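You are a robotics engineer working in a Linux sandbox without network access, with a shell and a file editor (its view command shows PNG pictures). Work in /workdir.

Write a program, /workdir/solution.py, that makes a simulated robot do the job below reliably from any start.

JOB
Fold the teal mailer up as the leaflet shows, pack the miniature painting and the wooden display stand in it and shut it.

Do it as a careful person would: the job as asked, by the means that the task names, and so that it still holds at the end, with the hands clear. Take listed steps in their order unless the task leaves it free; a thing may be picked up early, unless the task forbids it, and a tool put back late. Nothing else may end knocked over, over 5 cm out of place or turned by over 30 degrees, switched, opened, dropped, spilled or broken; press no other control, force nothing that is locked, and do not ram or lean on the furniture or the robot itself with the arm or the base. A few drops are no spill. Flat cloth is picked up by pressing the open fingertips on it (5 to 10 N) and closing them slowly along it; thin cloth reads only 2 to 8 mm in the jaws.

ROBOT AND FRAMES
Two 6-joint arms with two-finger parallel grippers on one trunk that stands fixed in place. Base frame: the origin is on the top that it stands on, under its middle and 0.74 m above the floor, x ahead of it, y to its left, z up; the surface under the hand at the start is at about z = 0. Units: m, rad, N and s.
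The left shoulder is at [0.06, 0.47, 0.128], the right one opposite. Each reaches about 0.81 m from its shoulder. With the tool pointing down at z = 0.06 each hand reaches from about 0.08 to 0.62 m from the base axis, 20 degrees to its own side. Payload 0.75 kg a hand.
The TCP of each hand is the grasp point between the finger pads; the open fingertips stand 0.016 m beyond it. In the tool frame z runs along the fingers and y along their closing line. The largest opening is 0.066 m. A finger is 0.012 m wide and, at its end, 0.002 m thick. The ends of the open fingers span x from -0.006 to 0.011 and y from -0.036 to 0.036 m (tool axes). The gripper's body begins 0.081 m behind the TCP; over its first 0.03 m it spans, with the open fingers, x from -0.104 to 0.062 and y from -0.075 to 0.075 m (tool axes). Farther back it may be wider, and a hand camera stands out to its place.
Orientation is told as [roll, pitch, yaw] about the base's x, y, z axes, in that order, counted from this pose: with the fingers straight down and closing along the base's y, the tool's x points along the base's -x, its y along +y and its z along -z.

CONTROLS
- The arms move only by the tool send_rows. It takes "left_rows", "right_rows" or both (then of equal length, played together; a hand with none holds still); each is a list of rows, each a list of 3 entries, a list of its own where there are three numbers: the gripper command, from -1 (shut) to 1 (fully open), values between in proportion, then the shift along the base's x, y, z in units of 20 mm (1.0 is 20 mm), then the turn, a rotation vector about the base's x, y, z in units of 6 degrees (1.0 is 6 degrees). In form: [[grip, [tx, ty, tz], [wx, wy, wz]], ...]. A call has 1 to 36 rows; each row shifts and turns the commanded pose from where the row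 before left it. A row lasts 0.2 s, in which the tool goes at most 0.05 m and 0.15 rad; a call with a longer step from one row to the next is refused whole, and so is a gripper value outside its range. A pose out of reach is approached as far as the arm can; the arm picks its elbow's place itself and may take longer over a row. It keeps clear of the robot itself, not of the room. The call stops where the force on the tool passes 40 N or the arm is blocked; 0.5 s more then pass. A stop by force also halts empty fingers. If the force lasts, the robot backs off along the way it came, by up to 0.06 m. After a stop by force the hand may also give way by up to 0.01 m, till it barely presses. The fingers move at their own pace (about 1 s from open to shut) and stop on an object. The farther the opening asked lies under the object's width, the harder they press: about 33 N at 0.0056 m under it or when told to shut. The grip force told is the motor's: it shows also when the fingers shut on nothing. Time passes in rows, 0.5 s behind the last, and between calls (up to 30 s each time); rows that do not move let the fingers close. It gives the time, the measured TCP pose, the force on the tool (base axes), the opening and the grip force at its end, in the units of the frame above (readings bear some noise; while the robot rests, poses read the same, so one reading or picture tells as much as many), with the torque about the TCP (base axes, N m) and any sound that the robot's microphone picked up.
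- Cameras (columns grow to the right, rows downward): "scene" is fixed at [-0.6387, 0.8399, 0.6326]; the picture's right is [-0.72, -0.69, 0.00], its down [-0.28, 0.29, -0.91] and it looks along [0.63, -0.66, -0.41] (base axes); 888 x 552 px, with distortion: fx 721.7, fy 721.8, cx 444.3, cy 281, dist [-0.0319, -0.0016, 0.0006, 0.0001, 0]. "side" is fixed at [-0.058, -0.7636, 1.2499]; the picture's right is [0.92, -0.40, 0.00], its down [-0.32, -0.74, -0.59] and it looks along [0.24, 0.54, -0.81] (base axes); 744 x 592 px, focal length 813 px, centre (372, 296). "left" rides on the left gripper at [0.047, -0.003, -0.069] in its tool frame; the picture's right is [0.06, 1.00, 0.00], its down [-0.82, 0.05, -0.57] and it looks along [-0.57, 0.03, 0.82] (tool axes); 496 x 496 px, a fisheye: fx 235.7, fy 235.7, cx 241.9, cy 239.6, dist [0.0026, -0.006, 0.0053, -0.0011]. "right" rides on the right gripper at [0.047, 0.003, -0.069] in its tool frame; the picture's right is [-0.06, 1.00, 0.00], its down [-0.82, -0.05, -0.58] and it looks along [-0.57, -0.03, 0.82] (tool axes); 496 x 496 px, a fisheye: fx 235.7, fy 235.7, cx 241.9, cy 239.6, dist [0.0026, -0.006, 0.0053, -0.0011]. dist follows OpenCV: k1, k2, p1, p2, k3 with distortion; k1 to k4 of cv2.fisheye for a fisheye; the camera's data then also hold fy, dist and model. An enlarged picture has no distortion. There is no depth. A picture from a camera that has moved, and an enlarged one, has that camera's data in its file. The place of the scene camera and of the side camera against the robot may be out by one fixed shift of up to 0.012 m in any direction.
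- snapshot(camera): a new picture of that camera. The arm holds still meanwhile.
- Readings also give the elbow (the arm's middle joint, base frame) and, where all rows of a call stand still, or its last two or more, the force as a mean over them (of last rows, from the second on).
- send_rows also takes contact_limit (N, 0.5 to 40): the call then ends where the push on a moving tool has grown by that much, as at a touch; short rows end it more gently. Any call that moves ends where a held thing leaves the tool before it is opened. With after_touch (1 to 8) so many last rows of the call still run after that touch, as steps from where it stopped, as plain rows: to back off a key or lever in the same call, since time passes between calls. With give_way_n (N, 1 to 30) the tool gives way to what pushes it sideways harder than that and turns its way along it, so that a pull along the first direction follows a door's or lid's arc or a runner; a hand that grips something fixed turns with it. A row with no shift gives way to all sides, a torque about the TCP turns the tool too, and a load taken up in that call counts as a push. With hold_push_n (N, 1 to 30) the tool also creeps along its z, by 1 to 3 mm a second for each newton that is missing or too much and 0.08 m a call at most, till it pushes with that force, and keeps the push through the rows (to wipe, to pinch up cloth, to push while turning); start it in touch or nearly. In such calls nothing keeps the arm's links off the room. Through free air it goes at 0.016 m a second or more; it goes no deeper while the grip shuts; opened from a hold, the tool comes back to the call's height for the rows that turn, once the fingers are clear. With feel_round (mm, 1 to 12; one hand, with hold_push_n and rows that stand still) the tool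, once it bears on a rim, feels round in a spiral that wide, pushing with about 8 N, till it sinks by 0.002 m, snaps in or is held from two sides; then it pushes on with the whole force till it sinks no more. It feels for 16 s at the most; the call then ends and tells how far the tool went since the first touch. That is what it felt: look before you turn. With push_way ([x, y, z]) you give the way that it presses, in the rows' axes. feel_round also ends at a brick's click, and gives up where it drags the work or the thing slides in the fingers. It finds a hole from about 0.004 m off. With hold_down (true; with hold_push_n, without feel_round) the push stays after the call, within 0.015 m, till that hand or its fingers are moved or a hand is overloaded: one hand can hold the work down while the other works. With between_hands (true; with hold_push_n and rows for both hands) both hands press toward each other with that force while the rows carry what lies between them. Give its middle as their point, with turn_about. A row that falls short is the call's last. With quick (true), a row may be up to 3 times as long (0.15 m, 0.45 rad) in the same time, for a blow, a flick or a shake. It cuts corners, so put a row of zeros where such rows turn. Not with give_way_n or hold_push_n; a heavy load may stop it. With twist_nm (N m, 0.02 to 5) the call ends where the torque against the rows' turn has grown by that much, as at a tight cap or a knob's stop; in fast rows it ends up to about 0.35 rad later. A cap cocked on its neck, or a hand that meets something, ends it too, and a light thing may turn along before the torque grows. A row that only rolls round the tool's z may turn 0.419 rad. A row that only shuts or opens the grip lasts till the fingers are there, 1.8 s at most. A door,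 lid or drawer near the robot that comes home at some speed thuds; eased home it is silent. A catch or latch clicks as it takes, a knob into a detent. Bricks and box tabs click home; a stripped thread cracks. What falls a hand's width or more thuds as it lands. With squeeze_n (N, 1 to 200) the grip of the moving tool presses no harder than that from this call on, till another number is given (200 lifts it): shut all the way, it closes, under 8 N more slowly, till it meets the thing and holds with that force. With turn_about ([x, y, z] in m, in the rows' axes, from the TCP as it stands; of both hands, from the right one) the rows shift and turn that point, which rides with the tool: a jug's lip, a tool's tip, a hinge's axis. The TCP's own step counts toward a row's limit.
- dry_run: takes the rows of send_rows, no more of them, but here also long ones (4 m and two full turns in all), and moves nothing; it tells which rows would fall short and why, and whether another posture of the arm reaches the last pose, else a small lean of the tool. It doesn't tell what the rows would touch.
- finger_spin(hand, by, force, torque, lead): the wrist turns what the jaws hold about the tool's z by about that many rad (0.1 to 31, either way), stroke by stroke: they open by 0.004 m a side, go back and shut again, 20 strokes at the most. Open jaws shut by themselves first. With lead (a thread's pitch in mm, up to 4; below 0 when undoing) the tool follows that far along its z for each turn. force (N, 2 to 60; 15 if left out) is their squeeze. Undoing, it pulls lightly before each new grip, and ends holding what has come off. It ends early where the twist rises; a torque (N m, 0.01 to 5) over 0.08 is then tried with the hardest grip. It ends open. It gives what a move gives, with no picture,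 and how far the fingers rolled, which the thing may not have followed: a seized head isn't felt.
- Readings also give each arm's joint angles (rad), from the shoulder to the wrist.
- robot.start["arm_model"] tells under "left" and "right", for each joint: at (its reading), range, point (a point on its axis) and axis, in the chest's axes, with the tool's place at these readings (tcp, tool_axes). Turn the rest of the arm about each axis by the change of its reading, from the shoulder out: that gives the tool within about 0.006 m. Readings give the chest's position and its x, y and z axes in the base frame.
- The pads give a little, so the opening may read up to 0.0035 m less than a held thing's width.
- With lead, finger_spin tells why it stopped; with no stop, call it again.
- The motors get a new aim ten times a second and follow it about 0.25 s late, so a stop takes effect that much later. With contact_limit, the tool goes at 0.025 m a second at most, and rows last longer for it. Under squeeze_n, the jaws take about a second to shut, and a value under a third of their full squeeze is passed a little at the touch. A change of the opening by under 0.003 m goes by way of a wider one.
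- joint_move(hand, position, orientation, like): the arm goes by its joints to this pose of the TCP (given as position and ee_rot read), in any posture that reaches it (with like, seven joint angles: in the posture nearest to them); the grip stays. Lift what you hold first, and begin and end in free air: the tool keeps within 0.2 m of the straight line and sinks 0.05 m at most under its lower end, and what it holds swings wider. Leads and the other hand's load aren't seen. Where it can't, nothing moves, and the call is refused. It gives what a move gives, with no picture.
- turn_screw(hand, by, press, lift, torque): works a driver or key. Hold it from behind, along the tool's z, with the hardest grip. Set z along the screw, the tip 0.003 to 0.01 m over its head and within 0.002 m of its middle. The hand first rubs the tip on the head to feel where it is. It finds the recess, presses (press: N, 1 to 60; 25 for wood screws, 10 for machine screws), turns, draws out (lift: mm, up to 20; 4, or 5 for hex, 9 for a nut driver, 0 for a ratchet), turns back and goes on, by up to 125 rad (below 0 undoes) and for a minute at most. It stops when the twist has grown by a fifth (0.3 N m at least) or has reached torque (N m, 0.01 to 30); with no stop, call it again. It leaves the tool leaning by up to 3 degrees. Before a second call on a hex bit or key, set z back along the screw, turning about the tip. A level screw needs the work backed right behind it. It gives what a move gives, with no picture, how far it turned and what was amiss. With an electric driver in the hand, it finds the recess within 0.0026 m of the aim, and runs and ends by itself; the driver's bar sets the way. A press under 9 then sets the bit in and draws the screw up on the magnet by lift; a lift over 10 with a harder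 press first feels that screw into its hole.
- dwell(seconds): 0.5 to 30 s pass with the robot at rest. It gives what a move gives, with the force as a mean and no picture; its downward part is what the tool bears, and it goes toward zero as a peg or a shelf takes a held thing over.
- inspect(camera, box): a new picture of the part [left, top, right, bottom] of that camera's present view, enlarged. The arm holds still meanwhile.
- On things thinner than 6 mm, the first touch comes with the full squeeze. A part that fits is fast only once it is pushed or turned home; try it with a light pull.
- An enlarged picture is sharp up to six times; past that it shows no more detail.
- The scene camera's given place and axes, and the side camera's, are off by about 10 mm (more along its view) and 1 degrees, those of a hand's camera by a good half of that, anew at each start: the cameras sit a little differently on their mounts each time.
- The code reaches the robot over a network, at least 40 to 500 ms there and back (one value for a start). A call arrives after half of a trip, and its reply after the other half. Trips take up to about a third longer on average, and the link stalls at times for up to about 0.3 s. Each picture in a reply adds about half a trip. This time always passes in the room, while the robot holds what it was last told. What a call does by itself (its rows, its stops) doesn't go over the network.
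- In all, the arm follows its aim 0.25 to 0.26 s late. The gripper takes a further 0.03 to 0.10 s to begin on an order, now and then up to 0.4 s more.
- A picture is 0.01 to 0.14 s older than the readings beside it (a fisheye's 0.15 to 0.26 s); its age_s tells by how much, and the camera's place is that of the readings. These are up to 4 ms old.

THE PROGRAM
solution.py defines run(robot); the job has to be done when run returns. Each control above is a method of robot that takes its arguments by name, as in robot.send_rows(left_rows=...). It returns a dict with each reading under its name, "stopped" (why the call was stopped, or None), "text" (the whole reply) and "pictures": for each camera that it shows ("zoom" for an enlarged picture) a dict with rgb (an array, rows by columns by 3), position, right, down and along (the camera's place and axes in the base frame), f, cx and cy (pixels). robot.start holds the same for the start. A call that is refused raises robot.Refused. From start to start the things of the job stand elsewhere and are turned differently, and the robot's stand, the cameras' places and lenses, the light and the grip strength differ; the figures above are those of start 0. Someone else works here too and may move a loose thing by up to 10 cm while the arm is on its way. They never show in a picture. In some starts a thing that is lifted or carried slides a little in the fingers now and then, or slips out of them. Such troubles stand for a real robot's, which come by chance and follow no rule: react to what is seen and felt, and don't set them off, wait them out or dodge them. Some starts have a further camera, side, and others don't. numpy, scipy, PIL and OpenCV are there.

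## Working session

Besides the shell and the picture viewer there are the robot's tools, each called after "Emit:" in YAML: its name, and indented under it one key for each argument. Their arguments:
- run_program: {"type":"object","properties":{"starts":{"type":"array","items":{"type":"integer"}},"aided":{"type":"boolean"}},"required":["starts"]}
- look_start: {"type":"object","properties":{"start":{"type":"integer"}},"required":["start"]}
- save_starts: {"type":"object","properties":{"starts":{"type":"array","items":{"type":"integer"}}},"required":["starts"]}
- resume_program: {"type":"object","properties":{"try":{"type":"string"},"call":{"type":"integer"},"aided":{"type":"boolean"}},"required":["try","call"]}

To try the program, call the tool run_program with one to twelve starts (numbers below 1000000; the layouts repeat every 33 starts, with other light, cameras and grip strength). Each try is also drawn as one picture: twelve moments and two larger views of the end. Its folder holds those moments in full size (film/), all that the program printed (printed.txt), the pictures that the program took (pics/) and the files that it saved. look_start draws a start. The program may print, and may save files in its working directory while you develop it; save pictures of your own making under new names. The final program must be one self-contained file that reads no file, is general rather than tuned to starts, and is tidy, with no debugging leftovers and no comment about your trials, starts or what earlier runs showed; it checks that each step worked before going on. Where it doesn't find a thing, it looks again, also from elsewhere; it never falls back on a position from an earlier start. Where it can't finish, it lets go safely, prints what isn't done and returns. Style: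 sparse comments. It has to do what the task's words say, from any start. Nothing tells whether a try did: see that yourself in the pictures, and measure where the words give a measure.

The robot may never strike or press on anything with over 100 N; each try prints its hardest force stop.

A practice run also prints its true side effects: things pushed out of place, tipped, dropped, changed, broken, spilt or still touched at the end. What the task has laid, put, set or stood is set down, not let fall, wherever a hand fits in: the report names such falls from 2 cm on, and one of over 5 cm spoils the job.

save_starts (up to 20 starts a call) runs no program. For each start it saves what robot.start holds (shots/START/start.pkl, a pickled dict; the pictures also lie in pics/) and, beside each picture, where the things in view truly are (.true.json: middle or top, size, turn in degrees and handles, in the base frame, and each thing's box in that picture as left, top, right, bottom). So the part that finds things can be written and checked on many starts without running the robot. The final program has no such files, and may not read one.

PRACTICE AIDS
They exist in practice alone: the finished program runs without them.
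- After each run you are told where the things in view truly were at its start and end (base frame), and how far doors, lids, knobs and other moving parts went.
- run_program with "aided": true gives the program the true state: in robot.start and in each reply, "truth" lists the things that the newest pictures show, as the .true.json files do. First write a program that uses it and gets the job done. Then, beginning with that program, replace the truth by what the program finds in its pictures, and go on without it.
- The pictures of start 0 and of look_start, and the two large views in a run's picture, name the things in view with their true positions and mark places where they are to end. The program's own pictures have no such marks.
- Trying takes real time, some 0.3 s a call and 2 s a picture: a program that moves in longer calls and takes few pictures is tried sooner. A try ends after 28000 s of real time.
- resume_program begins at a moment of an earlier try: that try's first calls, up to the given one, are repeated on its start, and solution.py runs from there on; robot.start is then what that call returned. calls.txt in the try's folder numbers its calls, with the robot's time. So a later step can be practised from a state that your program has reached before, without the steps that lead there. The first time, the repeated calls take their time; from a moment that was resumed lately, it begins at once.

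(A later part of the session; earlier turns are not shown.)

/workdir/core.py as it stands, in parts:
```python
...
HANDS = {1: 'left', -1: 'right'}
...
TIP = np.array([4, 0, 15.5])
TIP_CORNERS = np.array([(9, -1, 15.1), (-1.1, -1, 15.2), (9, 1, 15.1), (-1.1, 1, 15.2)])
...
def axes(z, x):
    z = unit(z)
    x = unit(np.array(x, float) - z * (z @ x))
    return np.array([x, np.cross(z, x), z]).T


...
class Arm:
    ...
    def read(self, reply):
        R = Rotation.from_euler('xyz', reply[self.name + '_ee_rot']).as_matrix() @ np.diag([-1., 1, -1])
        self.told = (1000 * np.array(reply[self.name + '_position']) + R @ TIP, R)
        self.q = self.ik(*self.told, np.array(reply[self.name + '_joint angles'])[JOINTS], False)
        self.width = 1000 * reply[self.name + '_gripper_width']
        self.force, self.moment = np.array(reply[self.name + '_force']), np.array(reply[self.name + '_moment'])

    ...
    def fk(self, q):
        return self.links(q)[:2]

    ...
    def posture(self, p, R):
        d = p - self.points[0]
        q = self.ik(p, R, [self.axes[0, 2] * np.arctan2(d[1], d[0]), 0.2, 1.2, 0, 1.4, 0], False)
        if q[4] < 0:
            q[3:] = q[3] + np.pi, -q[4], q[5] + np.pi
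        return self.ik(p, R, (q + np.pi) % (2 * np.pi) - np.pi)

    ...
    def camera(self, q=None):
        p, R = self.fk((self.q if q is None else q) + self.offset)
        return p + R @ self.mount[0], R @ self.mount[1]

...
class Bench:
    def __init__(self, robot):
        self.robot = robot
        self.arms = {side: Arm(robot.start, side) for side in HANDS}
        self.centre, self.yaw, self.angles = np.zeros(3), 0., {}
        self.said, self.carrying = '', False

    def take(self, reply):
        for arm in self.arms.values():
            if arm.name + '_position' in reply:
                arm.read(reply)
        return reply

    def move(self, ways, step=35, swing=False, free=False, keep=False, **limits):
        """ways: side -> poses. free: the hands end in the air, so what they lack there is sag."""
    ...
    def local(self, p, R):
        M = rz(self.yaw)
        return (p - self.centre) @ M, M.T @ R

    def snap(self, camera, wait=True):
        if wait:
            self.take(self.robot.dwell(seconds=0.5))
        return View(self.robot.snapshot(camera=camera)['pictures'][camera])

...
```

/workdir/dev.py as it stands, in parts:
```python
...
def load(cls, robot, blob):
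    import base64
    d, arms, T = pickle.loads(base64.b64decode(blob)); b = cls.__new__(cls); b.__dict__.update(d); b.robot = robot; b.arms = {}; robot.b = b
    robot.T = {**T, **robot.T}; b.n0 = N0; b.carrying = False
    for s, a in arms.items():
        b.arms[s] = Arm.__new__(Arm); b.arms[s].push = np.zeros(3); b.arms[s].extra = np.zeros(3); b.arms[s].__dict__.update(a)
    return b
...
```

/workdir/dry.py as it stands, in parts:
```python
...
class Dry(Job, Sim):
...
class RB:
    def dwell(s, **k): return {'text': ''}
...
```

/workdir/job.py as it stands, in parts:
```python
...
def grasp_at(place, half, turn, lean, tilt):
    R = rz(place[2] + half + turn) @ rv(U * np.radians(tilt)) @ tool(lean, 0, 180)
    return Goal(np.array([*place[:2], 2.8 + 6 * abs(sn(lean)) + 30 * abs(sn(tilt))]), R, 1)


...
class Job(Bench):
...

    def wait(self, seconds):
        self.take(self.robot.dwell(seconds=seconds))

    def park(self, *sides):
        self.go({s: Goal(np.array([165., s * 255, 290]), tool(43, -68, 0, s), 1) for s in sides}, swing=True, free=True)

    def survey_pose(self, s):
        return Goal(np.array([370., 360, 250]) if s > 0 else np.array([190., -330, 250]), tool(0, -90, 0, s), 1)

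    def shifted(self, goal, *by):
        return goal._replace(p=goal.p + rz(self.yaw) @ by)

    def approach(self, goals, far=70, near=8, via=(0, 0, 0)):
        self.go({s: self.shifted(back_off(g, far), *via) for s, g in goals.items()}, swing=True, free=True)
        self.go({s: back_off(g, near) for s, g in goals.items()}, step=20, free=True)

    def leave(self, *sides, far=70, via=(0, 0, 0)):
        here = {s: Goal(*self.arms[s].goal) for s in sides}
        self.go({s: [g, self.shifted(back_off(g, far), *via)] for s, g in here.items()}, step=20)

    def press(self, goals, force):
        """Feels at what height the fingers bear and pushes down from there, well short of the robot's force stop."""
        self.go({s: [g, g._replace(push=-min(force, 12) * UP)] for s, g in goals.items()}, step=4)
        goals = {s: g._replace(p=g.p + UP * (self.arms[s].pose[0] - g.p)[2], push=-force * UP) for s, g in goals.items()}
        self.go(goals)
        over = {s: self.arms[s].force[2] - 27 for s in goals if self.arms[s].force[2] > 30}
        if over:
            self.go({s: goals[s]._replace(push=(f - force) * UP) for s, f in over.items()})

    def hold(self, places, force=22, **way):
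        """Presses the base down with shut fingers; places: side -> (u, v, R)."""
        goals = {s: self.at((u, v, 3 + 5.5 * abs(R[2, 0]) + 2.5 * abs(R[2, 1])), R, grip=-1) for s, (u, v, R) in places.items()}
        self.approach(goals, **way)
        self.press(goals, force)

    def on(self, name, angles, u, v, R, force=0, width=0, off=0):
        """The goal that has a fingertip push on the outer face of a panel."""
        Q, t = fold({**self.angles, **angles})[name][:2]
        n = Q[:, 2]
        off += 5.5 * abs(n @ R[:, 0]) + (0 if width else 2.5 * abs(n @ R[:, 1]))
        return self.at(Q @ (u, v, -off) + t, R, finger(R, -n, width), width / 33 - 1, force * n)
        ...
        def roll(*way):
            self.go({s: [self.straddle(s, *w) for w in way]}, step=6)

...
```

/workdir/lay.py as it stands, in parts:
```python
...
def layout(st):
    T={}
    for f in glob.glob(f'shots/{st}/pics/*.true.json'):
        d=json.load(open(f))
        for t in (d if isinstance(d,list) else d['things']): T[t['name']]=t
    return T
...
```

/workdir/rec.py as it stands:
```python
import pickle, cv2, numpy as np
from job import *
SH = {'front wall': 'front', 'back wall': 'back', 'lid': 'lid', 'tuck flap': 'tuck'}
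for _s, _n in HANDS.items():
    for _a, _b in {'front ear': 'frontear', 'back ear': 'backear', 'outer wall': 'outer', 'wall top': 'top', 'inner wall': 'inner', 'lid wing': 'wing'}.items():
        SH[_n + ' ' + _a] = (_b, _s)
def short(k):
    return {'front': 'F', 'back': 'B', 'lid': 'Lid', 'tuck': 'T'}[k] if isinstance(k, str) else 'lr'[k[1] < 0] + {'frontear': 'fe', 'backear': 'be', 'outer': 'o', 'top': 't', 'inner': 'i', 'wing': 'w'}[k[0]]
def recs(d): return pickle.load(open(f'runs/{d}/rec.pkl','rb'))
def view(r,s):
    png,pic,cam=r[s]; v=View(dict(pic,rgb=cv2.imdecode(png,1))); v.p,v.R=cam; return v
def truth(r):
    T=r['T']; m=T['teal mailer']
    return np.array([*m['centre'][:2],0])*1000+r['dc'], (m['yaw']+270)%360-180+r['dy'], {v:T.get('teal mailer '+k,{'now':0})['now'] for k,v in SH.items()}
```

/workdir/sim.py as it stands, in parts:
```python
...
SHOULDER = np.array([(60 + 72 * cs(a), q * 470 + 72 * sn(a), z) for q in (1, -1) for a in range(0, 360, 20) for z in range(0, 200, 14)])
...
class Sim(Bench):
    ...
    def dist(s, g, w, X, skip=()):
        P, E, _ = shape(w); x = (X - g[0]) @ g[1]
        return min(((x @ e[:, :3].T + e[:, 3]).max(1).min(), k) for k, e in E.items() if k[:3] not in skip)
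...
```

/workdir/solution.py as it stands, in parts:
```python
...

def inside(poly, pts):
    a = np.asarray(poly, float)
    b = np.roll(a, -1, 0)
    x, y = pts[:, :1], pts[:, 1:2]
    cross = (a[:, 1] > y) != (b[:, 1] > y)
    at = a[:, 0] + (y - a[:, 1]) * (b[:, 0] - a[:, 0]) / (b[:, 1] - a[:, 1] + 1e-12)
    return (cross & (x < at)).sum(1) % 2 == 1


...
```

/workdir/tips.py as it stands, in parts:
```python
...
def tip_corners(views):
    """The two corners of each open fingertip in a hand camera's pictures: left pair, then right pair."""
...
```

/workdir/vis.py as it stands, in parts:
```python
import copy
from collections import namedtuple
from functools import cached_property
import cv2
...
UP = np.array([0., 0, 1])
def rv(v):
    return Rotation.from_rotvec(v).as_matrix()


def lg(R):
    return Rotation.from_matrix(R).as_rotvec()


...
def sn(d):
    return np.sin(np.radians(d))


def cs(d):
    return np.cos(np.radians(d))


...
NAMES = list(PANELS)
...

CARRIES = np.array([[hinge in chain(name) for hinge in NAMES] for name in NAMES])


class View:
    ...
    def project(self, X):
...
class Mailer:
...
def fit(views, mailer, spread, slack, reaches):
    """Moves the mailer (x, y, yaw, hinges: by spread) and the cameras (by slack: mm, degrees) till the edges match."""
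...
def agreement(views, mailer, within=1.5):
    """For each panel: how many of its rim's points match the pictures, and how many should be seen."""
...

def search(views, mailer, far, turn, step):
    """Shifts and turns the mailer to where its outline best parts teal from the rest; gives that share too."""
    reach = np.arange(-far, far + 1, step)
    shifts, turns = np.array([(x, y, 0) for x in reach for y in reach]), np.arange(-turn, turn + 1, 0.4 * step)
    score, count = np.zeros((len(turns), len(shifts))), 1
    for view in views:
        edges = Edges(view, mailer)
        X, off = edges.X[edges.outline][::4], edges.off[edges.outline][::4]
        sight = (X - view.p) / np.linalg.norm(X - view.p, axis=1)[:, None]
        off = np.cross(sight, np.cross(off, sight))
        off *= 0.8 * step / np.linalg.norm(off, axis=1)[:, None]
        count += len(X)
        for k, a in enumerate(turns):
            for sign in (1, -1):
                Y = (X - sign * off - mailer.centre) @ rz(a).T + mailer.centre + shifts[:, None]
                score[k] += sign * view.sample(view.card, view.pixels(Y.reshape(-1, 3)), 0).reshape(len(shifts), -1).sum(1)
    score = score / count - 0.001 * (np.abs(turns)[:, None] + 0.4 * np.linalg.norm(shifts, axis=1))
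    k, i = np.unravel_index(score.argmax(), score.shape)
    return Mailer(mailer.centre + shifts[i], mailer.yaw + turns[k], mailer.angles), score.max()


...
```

```bash
cd /workdir; cat sim.py | head -90; cat lay.py; sed -n '/^178/p' runs/076_start19/log.txt; ls runs/076_start19/film | head -20
```

```text
from core import *
import pickle, itertools
from scipy.spatial import ConvexHull
np.set_printoptions(precision=1, suppress=True, linewidth=200)
START = pickle.load(open('shots/23/start.pkl', 'rb'))
class R0: start = START
def box(x, y, z): return np.array(list(itertools.product(x, y, z)), float)
def parts(w):
    P = {}
    for s in (1, -1):
        def ring(d): return [(x, s * y, 15.5 - d) for x in (-1.5 - d * .364, 9.5 + d * .25) for y in (w / 2 + d * .087, min(w / 2 + 2.5 + d * .445, w / 2 + 40))]
        P['tip%+d' % s] = np.array(ring(0) + ring(22)); P['fin%+d' % s] = np.array(ring(22) + ring(84) + ring(96))
    P['rail'] = box((-41, 29), (-76, 76), (-81, -104)); P['fish'] = box((29, 64), (-20, 20), (-70, -100))
    P['dummy'] = box((-65, -120), (-23, 23), (-90, -138)); P['brk'] = box((-30, -70), (-15, 15), (-104, -130))
    P['wrist'] = box((-33, 33), (-35, 35), (-104, -215))
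    return {k: v - TIP for k, v in P.items()}
_c = {}
def shape(w):
    w = round(w / 3) * 3
    if w not in _c:
        P = parts(w); pts = []
        for v in P.values():
            pts += [a + (b - a) * s for a, b in itertools.combinations(v, 2) for s in np.linspace(0, 1, 2 + int(np.linalg.norm(a - b) / 14))]
        _c[w] = (P, {k: ConvexHull(v).equations for k, v in P.items()}, np.unique(np.round(np.array(pts) / 4) * 4, axis=0))
    return _c[w]
GRID = {}
for n, P in PANELS.items():
    o = np.array(P[3], float); g = np.array([(x, y) for x in np.arange(o[:, 0].min(), o[:, 0].max(), 9) for y in np.arange(o[:, 1].min() + .1, o[:, 1].max(), 9)])
    e = np.concatenate([np.linspace(a, b, 2 + int(np.linalg.norm(a - b) / 4)) for a, b in zip(o, np.roll(o, -1, 0))])
    g = np.r_[g[inside(o, g)], e]; GRID[n] = np.c_[g, np.full(len(g), 1.5)]
POLE = np.array([(50 * cs(a), 50 * sn(a), z) for a in range(0, 360, 20) for z in range(0, 90, 12)] + [(48 - .36 * z + 25 * cs(a), 25 * sn(a), z) for a in range(0, 360, 30) for z in range(85, 500, 12)])
SHOULDER = np.array([(60 + 72 * cs(a), q * 470 + 72 * sn(a), z) for q in (1, -1) for a in range(0, 360, 20) for z in range(0, 200, 14)])
LEAF = np.array([(425 + .4 * z, y, z) for y in range(-500, -60, 15) for z in range(0, 270, 15)])
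class Sim(Bench):
    def __init__(s, x=240, y=0, yaw=0):
        Bench.__init__(s, R0); s.centre, s.yaw = np.array([x, y, 0.]), yaw
    def dist(s, g, w, X, skip=()):
        P, E, _ = shape(w); x = (X - g[0]) @ g[1]
        return min(((x @ e[:, :3].T + e[:, 3]).max(1).min(), k) for k, e in E.items() if k[:3] not in skip)
    def cloud(s, side, g, w):
        a = s.arms[side]; pv = getattr(s, 'prev', None)
        q = a.ik(g[0], g[1], pv[side], False) if pv and side in pv else a.posture(g[0], g[1]); P = a.links(q)[2]
        if pv is not None: pv[side] = q
        arm = np.r_[np.linspace(P[1], P[2], 12), np.linspace(P[2], P[4], 14)]
        m = min((q - a.range[:, 0]).min(), (a.range[:, 1] - q).min(), q[2] - .3, q[4] - .05) if np.linalg.norm(a.fk(q)[0] - g[0]) < 1 else -1
        return shape(w)[2] @ g[1].T + g[0], arm, m, q
    def check(s, hands, angles, touch={}):
        """hands: side -> (goal, width); touch: side -> {panel: parts that may touch}. Returns {what: clearance}."""
        placed = fold(angles); M = rz(s.yaw); out = {}
        X = {n: (GRID[n] @ placed[n][0].T + placed[n][1]) @ M.T + s.centre for n in PANELS}
        C = {side: s.cloud(side, g, w) for side, (g, w) in hands.items()}
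        for side, (g, w) in hands.items():
            h = HANDS[side][0].upper(); pts, arm, m, q = C[side]; out[h + ' joint'] = (m - .05) * 70
            z, k = min(((v @ g[1].T + g[0])[:, 2].min(), k) for k, v in shape(w)[0].items() if k[:3] != 'tip'); out[f'{h} {k} table'] = z + (8 if k[:3] == 'fin' else -3)
            for nm, O in (('pole', POLE), ('leaf', LEAF)):
                d, k = s.dist(g, w, O); out[f'{h} {k} {nm}'] = d - 5
                out[f'{h} arm {nm}'] = np.linalg.norm(arm[:, None] - O[::3], axis=2).min() - 35
            for nm, O in getattr(s, 'things', {}).items():
                if np.linalg.norm(O[0] - g[0]) < 260: d, k = s.dist(g, w, O); out[f'{h} {k} THING{nm}'] = d
            d, k = s.dist(g, w, SHOULDER); out[f'{h} {k} shoulder'] = d - 5
            for n in PANELS:
                if X[n][:, 2].max() < 5: continue
                d, k = s.dist(g, w, X[n], touch.get(side, {}).get(n, ())); out[f'{h} {k} {n}'] = d - 1.5
                out[f'{h} arm {n}'] = np.linalg.norm(arm[12:, None] - X[n][::5], axis=2).min() - 32
            if -side in hands:
                d, k = s.dist(g, w, C[-side][0]); out[f'{h} {k} other'] = d - 8
                d, k = s.dist(g, w, C[-side][1]); out[f'{h} {k} otherarm'] = d - 40
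        return out
    def worst(s, frames):
        out = {}; s.prev = {}
        for i, f in enumerate(frames):
            for k, v in s.check(*f).items():
                if v < out.get(k, (1e9,))[0]: out[k] = (v, i)
        return sorted((round(v), k, i) for k, (v, i) in out.items())
def show(W, n=7): print(' | '.join(f'{v} {k}@{i}' for v, k, i in W[:n]).replace("'", ''))
def search(make, x0, sig, sims, n=150, cap=18, seed=0):
    rg = np.random.default_rng(seed); x0, sig = np.array(x0, float), np.array(sig, float)
    def score(x):
        W = sorted(sum((s.worst(make(s, *x)) for s in sims), []))
        return -sum(max(0, cap - w[0]) ** 2 for w in W) - 3 * (((x - x0) / np.maximum(sig, 1e-9)) ** 2).sum(), W
    best = (*score(x0), x0)
    for i in range(n):
        x = best[2] + sig * rg.normal(size=len(x0)) * (rg.random(len(x0)) < 0.4) * (1 - 0.75 * i / n)
        sc = score(x)
        if sc[0] > best[0]: best = (*sc, x)
    print(best[2].round(), round(best[0])); show(best[1]); return best[2]
def on(name, angles, u, v, off=0):
    Q, t = fold(angles)[name][:2]; return Q @ (u, v, -off) + t
from vis import *
import json,glob,pickle
def layout(st):
    T={}
    for f in glob.glob(f'shots/{st}/pics/*.true.json'):
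        d=json.load(open(f))
        for t in (d if isinstance(d,list) else d['things']): T[t['name']]=t
    return T
if __name__=='__main__':
  ims=[]; names=set()
  for st in range(33):
    T=layout(st); im=np.full((200,250,3),255,np.uint8); S=0.25
    px=lambda p: np.round(np.c_[125-np.array(p)[:,1]*S,175-np.array(p)[:,0]*S]*16).astype(np.int32)
    m=T['teal mailer']; c=np.array(m['centre'][:2])*1000; M=rz(m['yaw']+90)[:2,:2]
    for n,P in PANELS.items(): cv2.polylines(im,[px(np.array(P[3])@M.T+c)],True,(130,130,0),1,cv2.LINE_AA,4)
    cv2.circle(im,(125,175),12,(0,0,0),-1)
    for n,t in T.items():
        if n.startswith('teal') or n.startswith('goal') or 'size' not in t: continue
        names.add(n); a,b=np.array(t['size'][:2])*500
        col=(0,0,255) if 'painting' in n else (0,140,0) if 'display' in n else (120,120,120)
        cv2.polylines(im,[px(np.array([(a,b),(a,-b),(-a,-b),(-a,b)])@rz(t['yaw'])[:2,:2].T+np.array(t['centre'][:2])*1000)],True,col,2 if col[0]==0 else 1,cv2.LINE_AA,4)
    cv2.putText(im,f"{st} {c[0]:.0f},{c[1]:.0f},{m['yaw']+90:.0f}",(2,12),0,0.45,(0,0,0),1); im[-1]=0; im[:,-1]=0
    ims.append(im)
  ims+=[ims[0]*0]*3
  cv2.imwrite('pics/m.png',np.vstack([np.hstack(ims[i:i+6]) for i in range(0,36,6)])); print(names)
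178 L[-25 104 26] e[-1 29 -8] F[2 -4 -2] w0.0 F=100 B=63 lfe=8 lbe=77 lt=1 li=1 ro=1 M=252,17,2,-14,t0 stopped in row 19 (left hand): the force on the tool passed its limit at 43
00_0s.png
01_30s.png
02_49s.png
03_68s.png
04_91s.png
05_119s.png
06_149s.png
07_177s.png
08_217s.png
09_278s.png
10_338s.png
11_387s.png
```

```bash
cd /workdir; cat >> sim.py <<'E'
E
python3 - <<'E'
s=open('/workdir/sim.py').read()
if 'def inside' not in s:
    s=s.replace("START =","""def inside(poly, pts):
    a = np.asarray(poly, float); b = np.roll(a, -1, 0); x, y = pts[:, :1], pts[:, 1:2]
    cross = (a[:, 1] > y) != (b[:, 1] > y)
    at = a[:, 0] + (y - a[:, 1]) * (b[:, 0] - a[:, 0]) / (b[:, 1] - a[:, 1] + 1e-12)
    return (cross & (x < at)).sum(1) % 2 == 1
START =""",1)
open('/workdir/sim.py','w').write(s)
E
cat > d17.py <<'E'
from dry import *
from lay import layout
b=Dry(240,14,-4); a=b.arms[-1]
print(a.range.T, a.limits)
for st in range(33):
    T=layout(st); t=T.get('wooden display stand'); o=[v for k,v in T.items() if 'orange' in k]
    if not t: continue
    p=np.array([*np.array(t['centre'][:2])*1000,t['yaw']]); d=np.hypot(p[0]-60,p[1]+470)
    print(st,p.round(),round(d),'rel',round((p[2]-np.degrees(np.arctan2(p[1]+470,p[0]-60))+90)%180-90),[(np.array(x['centre'][:2])*1000,x['yaw']) for x in o][0] if o else '') if d<200 or (o and o[0]['centre'][0]<.3) else None
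p=np.array([212,-468,-96.])
for half in (0,180):
  for tilt in (0,15,-15,25,-25):
    out=[]
    for lean in (-28,-12,12,28):
        g=grasp_at(p,half,0,lean,tilt); q=a.posture(g.p,g.R); A=a.fk(q); dd=b.dist(g,66,SHOULDER)
        out.append(f'{np.linalg.norm(A[0]-g.p):.0f}/{np.degrees(np.linalg.norm(lg(A[1]@g.R.T))):.0f} {dd[0]:.0f}{dd[1][:3]} {q[[1,2,4,5]].round(1)}')
    print(half,tilt,*out,sep=' | ')
E
python3 d17.py
```

```text
[[-3.1 -1.8  0.  -3.1 -1.8 -3.1]
 [ 3.1  1.2  3.1  3.1  2.2  3.1]] [[-3.  -1.7  0.3 -3.   0.1 -3. ]
 [ 3.   1.2  3.   3.   2.1  3. ]]
0 [  53. -289. -129.] 181 rel -41 (array([ 338., -240.]), -7.0)
2 [ 162. -361. -157.] 149 rel -24 (array([ 338., -240.]), -7.0)
4 [ 212. -468.  -96.] 152 rel 83 (array([ 288., -340.]), -7.0)
5 [ 188. -340.   68.] 182 rel 23 (array([ 338., -240.]), -7.0)
8 [ 239. -435. -142.] 182 rel 27 (array([ 338., -290.]), -7.0)
10 [ 146. -337. -123.] 158 rel 0 
11 [  14. -305.  -74.] 171 rel 0 
15 [ 128. -308.  169.] 176 rel -78 (array([ 338., -240.]), -7.0)
17 [  95. -293.  -87.] 180 rel 14 (array([ 338., -240.]), -7.0)
19 [  65. -286.   -4.] 184 rel 88 (array([ 288., -240.]), -7.0)
20 [  76. -289.   -6.] 182 rel 89 
21 [  51. -308.    8.] 162 rel -85 (array([ 338., -240.]), -7.0)
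23 [  66. -298.   -8.] 172 rel 84 (array([ 338., -240.]), -7.0)
26 [ 164. -338.  178.] 168 rel -54 
28 [  89. -282. -140.] 190 rel -41 (array([ 338., -240.]), -7.0)
30 [ 218. -396.  164.] 174 rel -41 (array([ 338., -290.]), -7.0)
0 | 0 | 0/0 3rai [-0.2  2.7  1.  -2.4] | 0/0 3rai [-0.4  2.7  0.8 -1.9] | 0/0 6fin [-0.3  2.7  0.9 -1. ] | 0/0 10rai [-0.1  2.6  1.  -0.6]
0 | 15 | 0/0 -11rai [-0.4  2.8  1.  -2.8] | 0/0 -10rai [-0.7  2.9  0.7 -2.1] | 0/0 -10rai [-0.5  2.9  0.8 -0.6] | 0/0 -0rai [-0.3  2.8  1.  -0.2]
0 | -15 | 0/0 26rai [-0.1  2.6  1.1 -2.1] | 0/0 27rai [-0.2  2.6  1.  -1.8] | 0/0 27rai [-0.2  2.6  1.1 -1.2] | 0/0 30rai [-0.   2.5  1.2 -0.9]
0 | 25 | 0/2 -11fin [-0.5  2.9  1.  -3. ] | 0/0 -31wri [-0.9  3.   0.7 -2.3] | 0/0 -19wri [-0.7  2.9  0.8 -0.3] | 0/0 -7rai [-0.3  2.8  1.   0.1]
0 | -25 | 0/0 37rai [ 0.   2.5  1.2 -2. ] | 0/0 38rai [-0.1  2.5  1.2 -1.7] | 0/0 42rai [-0.   2.4  1.2 -1.3] | 0/0 45rai [ 0.1  2.4  1.3 -1. ]
180 | 0 | 0/0 10rai [-0.2  2.7  1.   2.5] | 0/0 3rai [-0.4  2.7  0.9  2.1] | 0/0 3rai [-0.4  2.7  0.8  1.2] | 0/0 5rai [-0.2  2.7  1.   0.7]
180 | 15 | 0/0 30rai [-0.1  2.5  1.2  2.2] | 0/0 27rai [-0.2  2.6  1.1  1.9] | 0/0 27rai [-0.2  2.6  1.   1.3] | 0/0 26rai [-0.1  2.6  1.1  1. ]
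180 | -15 | 0/0 -6fin [-0.3  2.8  1.   2.9] | 0/0 -10rai [-0.6  2.9  0.8  2.4] | 0/0 -10rai [-0.6  2.9  0.7  0.9] | 0/0 -8fin [-0.4  2.8  0.9  0.3]
180 | 25 | 0/0 45rai [0.  2.4 1.3 2.1] | 0/0 42rai [-0.   2.5  1.2  1.8] | 0/0 38rai [-0.1  2.5  1.2  1.4] | 0/0 37rai [0.  2.5 1.2 1.1]
180 | -25 | 0/3 -13dum [-0.3  2.8  1.1 -3. ] | 0/0 -19wri [-0.7  2.9  0.8  2.8] | 0/0 -25wri [-0.8  3.   0.7  0.7] | 0/0 -11fin [-0.4  2.9  1.   0. ]
```

```bash
cd /workdir; python3 - <<'E'
import re
s=open('core.py').read()
s=s.replace("from collections import namedtuple\n","")
s=s.replace("        self.said, self.carrying = '', False\n","""        self.said, self.carrying = '', None

    @property
    def mailer(self):
        return Mailer(self.centre, self.yaw, self.angles)
""")
a=s.index("    def snap(")
s=s[:a]+'''    def wait(self, seconds):
        self.take(self.robot.dwell(seconds=seconds))

    def snap(self, *sides):
        self.wait(0.5)
        views = [View(self.robot.snapshot(camera=HANDS[s])['pictures'][HANDS[s]]) for s in sides]
        for s, view in zip(sides, views):
            view.p, view.R = self.arms[s].camera()
        return views

    def calibrate(self):
        """Finds the joints' offsets, the hand cameras' mounts and the blank's place from views of the blank."""
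        shots, corners, x = [], {}, np.zeros(27)
        centre, yaw = self.centre.copy(), self.yaw
        scale = np.r_[30, 30, 10, np.tile(np.r_[np.radians([1, 1, 1, 3, 3, 3]), 6, 3, 6, np.radians([0.7] * 3)], 2)]

        def misfit(x):
            y = x * scale
            self.centre, self.yaw = centre + [*y[:2], 0], yaw + y[2]
            for arm, z in zip(self.arms.values(), y[3:].reshape(2, 12)):
                arm.offset = z[:6]
                arm.mount = (arm.given_mount[0] + z[6:9], rv(z[9:]) @ arm.given_mount[1])
            out = [x]
            for arm, q, _, (seen, Seen), weight in shots:
                p, R = self.local(*arm.camera(q))
                out.append(weight @ np.r_[seen - p, np.degrees(lg(Seen @ R.T))])
            for arm, (view, px) in corners.items():
                tips = TIP_CORNERS * [1, 33, 1] - TIP
                out.append((view.project((tips - arm.mount[0]) @ arm.mount[1]) - px).ravel() / 0.6)
            return np.concatenate(out)
        flat = Mailer(0 * UP, 0, {})
        for k, (u, v, z, lean, turn) in enumerate([(110, 150, 130, (0, -0.2), 20), (40, 170, 50, (0.1, -0.7), 70),
                                                   (130, 130, 70, (0.3, -0.3), -40), (40, 130, 40, (-0.2, 0), 0),
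                                                   (80, 130, 60, (0.3, -0.4), 110)]):
            self.move({s: self.at((u, s * v, z), axes((lean[0], s * lean[1], -1), (-cs(turn), -s * sn(turn), 0)))
                       for s in HANDS}, swing=True, free=True)
            for arm, view in zip(self.arms.values(), self.snap(*HANDS)):
                view.p, view.R = self.local(view.p, view.R)
                cov = fit([view], flat, RIGID, (10, 4), (30, 24, 16, 10, 6, 4, 3)[min(2 * k, 2):])[1][-6:, -6:]
                if match([view], flat) > 0.6:
                    cov += np.diag(np.repeat([0.4, 0.12], 3) ** 2)
                    shots.append((arm, arm.q, view, (view.p, view.R), np.linalg.cholesky(np.linalg.inv(cov)).T))
                views = [shot[2] for shot in shots if shot[0] is arm]
                if len(views) > 3:
                    corners[arm] = (view, tip_corners(views))
            x = least_squares(misfit, x, loss='soft_l1', f_scale=2).x
            self.cal = misfit(x)
        return len(corners) == 2
'''
open('core.py','w').write(s)
s=open('vis.py').read()
s=s.replace("def search(views",'''def match(views, mailer):
    matched, shown = agreement(views, mailer).sum(1)
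    return matched / max(shown, 100)


def search(views''')
s=s.replace("for name in NAMES])\n","for name in NAMES])\nRIGID = np.zeros(3 + len(NAMES))\n",1)
open('vis.py','w').write(s)
E
cat > v7.py <<'E'
from rec import *
from lay import layout
import time
np.set_printoptions(precision=0, suppress=True, linewidth=200)
for st in range(33):
    S=pickle.load(open(f'shots/{st}/start.pkl','rb')); m=layout(st)['teal mailer']; T=np.r_[np.array(m['centre'][:2])*1000,(m['yaw']+270)%360-180]; out=[]
    for cams in (['scene'],['left','right'],['scene','left','right']):
        V=[View(S['pictures'][c]) for c in cams]; t=time.time()
        g,sc=search(V,Mailer((220,0,0),0,{}),180,72,20); g,sc=search(V,g,40,16,10)
        out.append(f'{np.r_[g.centre[:2],g.yaw]-T} {sc:.2f}')
    print(st,*out,f'{time.time()-t:.1f}')
E
python3 v7.py
```

```text
0 [ 28. -10.  -2.] 0.65 [-2. 20. -2.] 0.58 [-2. 20. -2.] 0.33 0.6
1 [14. 26. -1.] 0.77 [  4. -14.   3.] 0.73 [14. 26. -1.] 0.42 0.6
2 [ 1.  4. -2.] 0.78 [21. 14.  2.] 0.49 [21. 14.  2.] 0.38 0.7
3 [8. 9. 0.] 0.79 [-12. -11.   4.] 0.68 [8. 9. 0.] 0.47 0.6
4 [20. 46. -2.] 0.55 [  0. -14.  -2.] 0.43 [  0. -14.  -2.] 0.21 0.6
5 [-63. -76.   0.] 0.38 [-3.  4.  0.] 0.83 [-3.  4.  0.] 0.47 0.6
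6 [-14. -20.  -2.] 0.73 [ 6. 10. -2.] 0.44 [-14. -20.  -2.] 0.33 0.6
7 [ 13. -31.   1.] 0.79 [  3. -11.   1.] 0.42 [  3. -21.   1.] 0.54 0.8
8 [-14.  42.  -2.] 0.67 [-4. -8.  2.] 0.52 [-14.  42.  -2.] 0.41 0.9
9 [  9. -10.  -1.] 0.76 [ 9.  0. -1.] 0.44 [  9. -10.  -1.] 0.49 0.8
10 [ 42. -53.  -1.] 0.53 [-8. -3. -1.] 0.48 [ 42. -43.  -1.] 0.26 1.0
11 [ 54. -33.  -1.] 0.66 [-6. -3. -1.] 0.70 [-6. -3. -1.] 0.42 0.9
12 [ 7. 57. -3.] 0.48 [  7. -13.   1.] 0.69 [ 7. -3. -3.] 0.37 0.7
13 [  1. -45.  -1.] 0.69 [ 1. -5. -1.] 0.69 [  1. -45.  -1.] 0.43 0.6
14 [20. 79.  0.] 0.66 [0. 9. 0.] 0.46 [0. 9. 0.] 0.27 1.0
15 [-39. -31.  -3.] 0.45 [ 21. -11.   1.] 0.43 [ 21. -11.   1.] 0.28 1.1
16 [-5. 26. -1.] 0.64 [  5. -24.   3.] 0.30 [ 5. 16.  3.] 0.44 0.7
17 [ 8.  5. -3.] 0.74 [-12. -25.   1.] 0.37 [ 8. -5.  1.] 0.47 0.7
18 [13. 66. -2.] 0.52 [-7.  6. -2.] 0.70 [-7.  6. -2.] 0.38 0.6
19 [20. 27.  1.] 0.58 [-20.  17.  -3.] 0.55 [-20.  17.  -3.] 0.33 0.8
20 [-10.  48.   0.] 0.53 [-10.   8.   0.] 0.38 [-10.  18.   0.] 0.32 0.7
21 [15. 22.  1.] 0.81 [-15. -18.   1.] 0.41 [15. 22.  1.] 0.46 0.6
22 [ -7. -24.   1.] 0.67 [-17.   6.   1.] 0.51 [  3. -14.   5.] 0.36 0.5
23 [33. 58. -6.] 0.46 [  3. -12.  -2.] 0.44 [  3. -12.  -2.] 0.31 0.7
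24 [-20.  -3.   0.] 0.70 [  0. -13.   0.] 0.47 [-10. -13.   4.] 0.40 1.0
25 [  5. -16.   2.] 0.65 [ 5. -6.  2.] 0.61 [ 5. -6.  2.] 0.61 1.0
26 [ 27. -11.   0.] 0.79 [ 17. -11.   0.] 0.53 [ 27. -11.   0.] 0.62 1.0
27 [ 53. -11.  -2.] 0.55 [  3. -21.   2.] 0.77 [  3. -21.   2.] 0.37 0.7
28 [  3. -22.   0.] 0.69 [-7. 18.  0.] 0.27 [ -7. -32.   0.] 0.41 0.7
29 [ 85. -58.  -6.] 0.35 [ 5. 22. -2.] 0.54 [ 5. 22. -2.] 0.32 1.0
30 [ 25. -32.   1.] 0.37 [ 5. -2.  1.] 0.48 [ 5. 18. -3.] 0.29 1.0
31 [-7.  0. -1.] 0.72 [-7.  0. -1.] 0.49 [-7.  0. -1.] 0.59 0.7
32 [  5. -39.  -2.] 0.47 [-15.  -9.   2.] 0.58 [-15.  -9.   2.] 0.40 1.2
```

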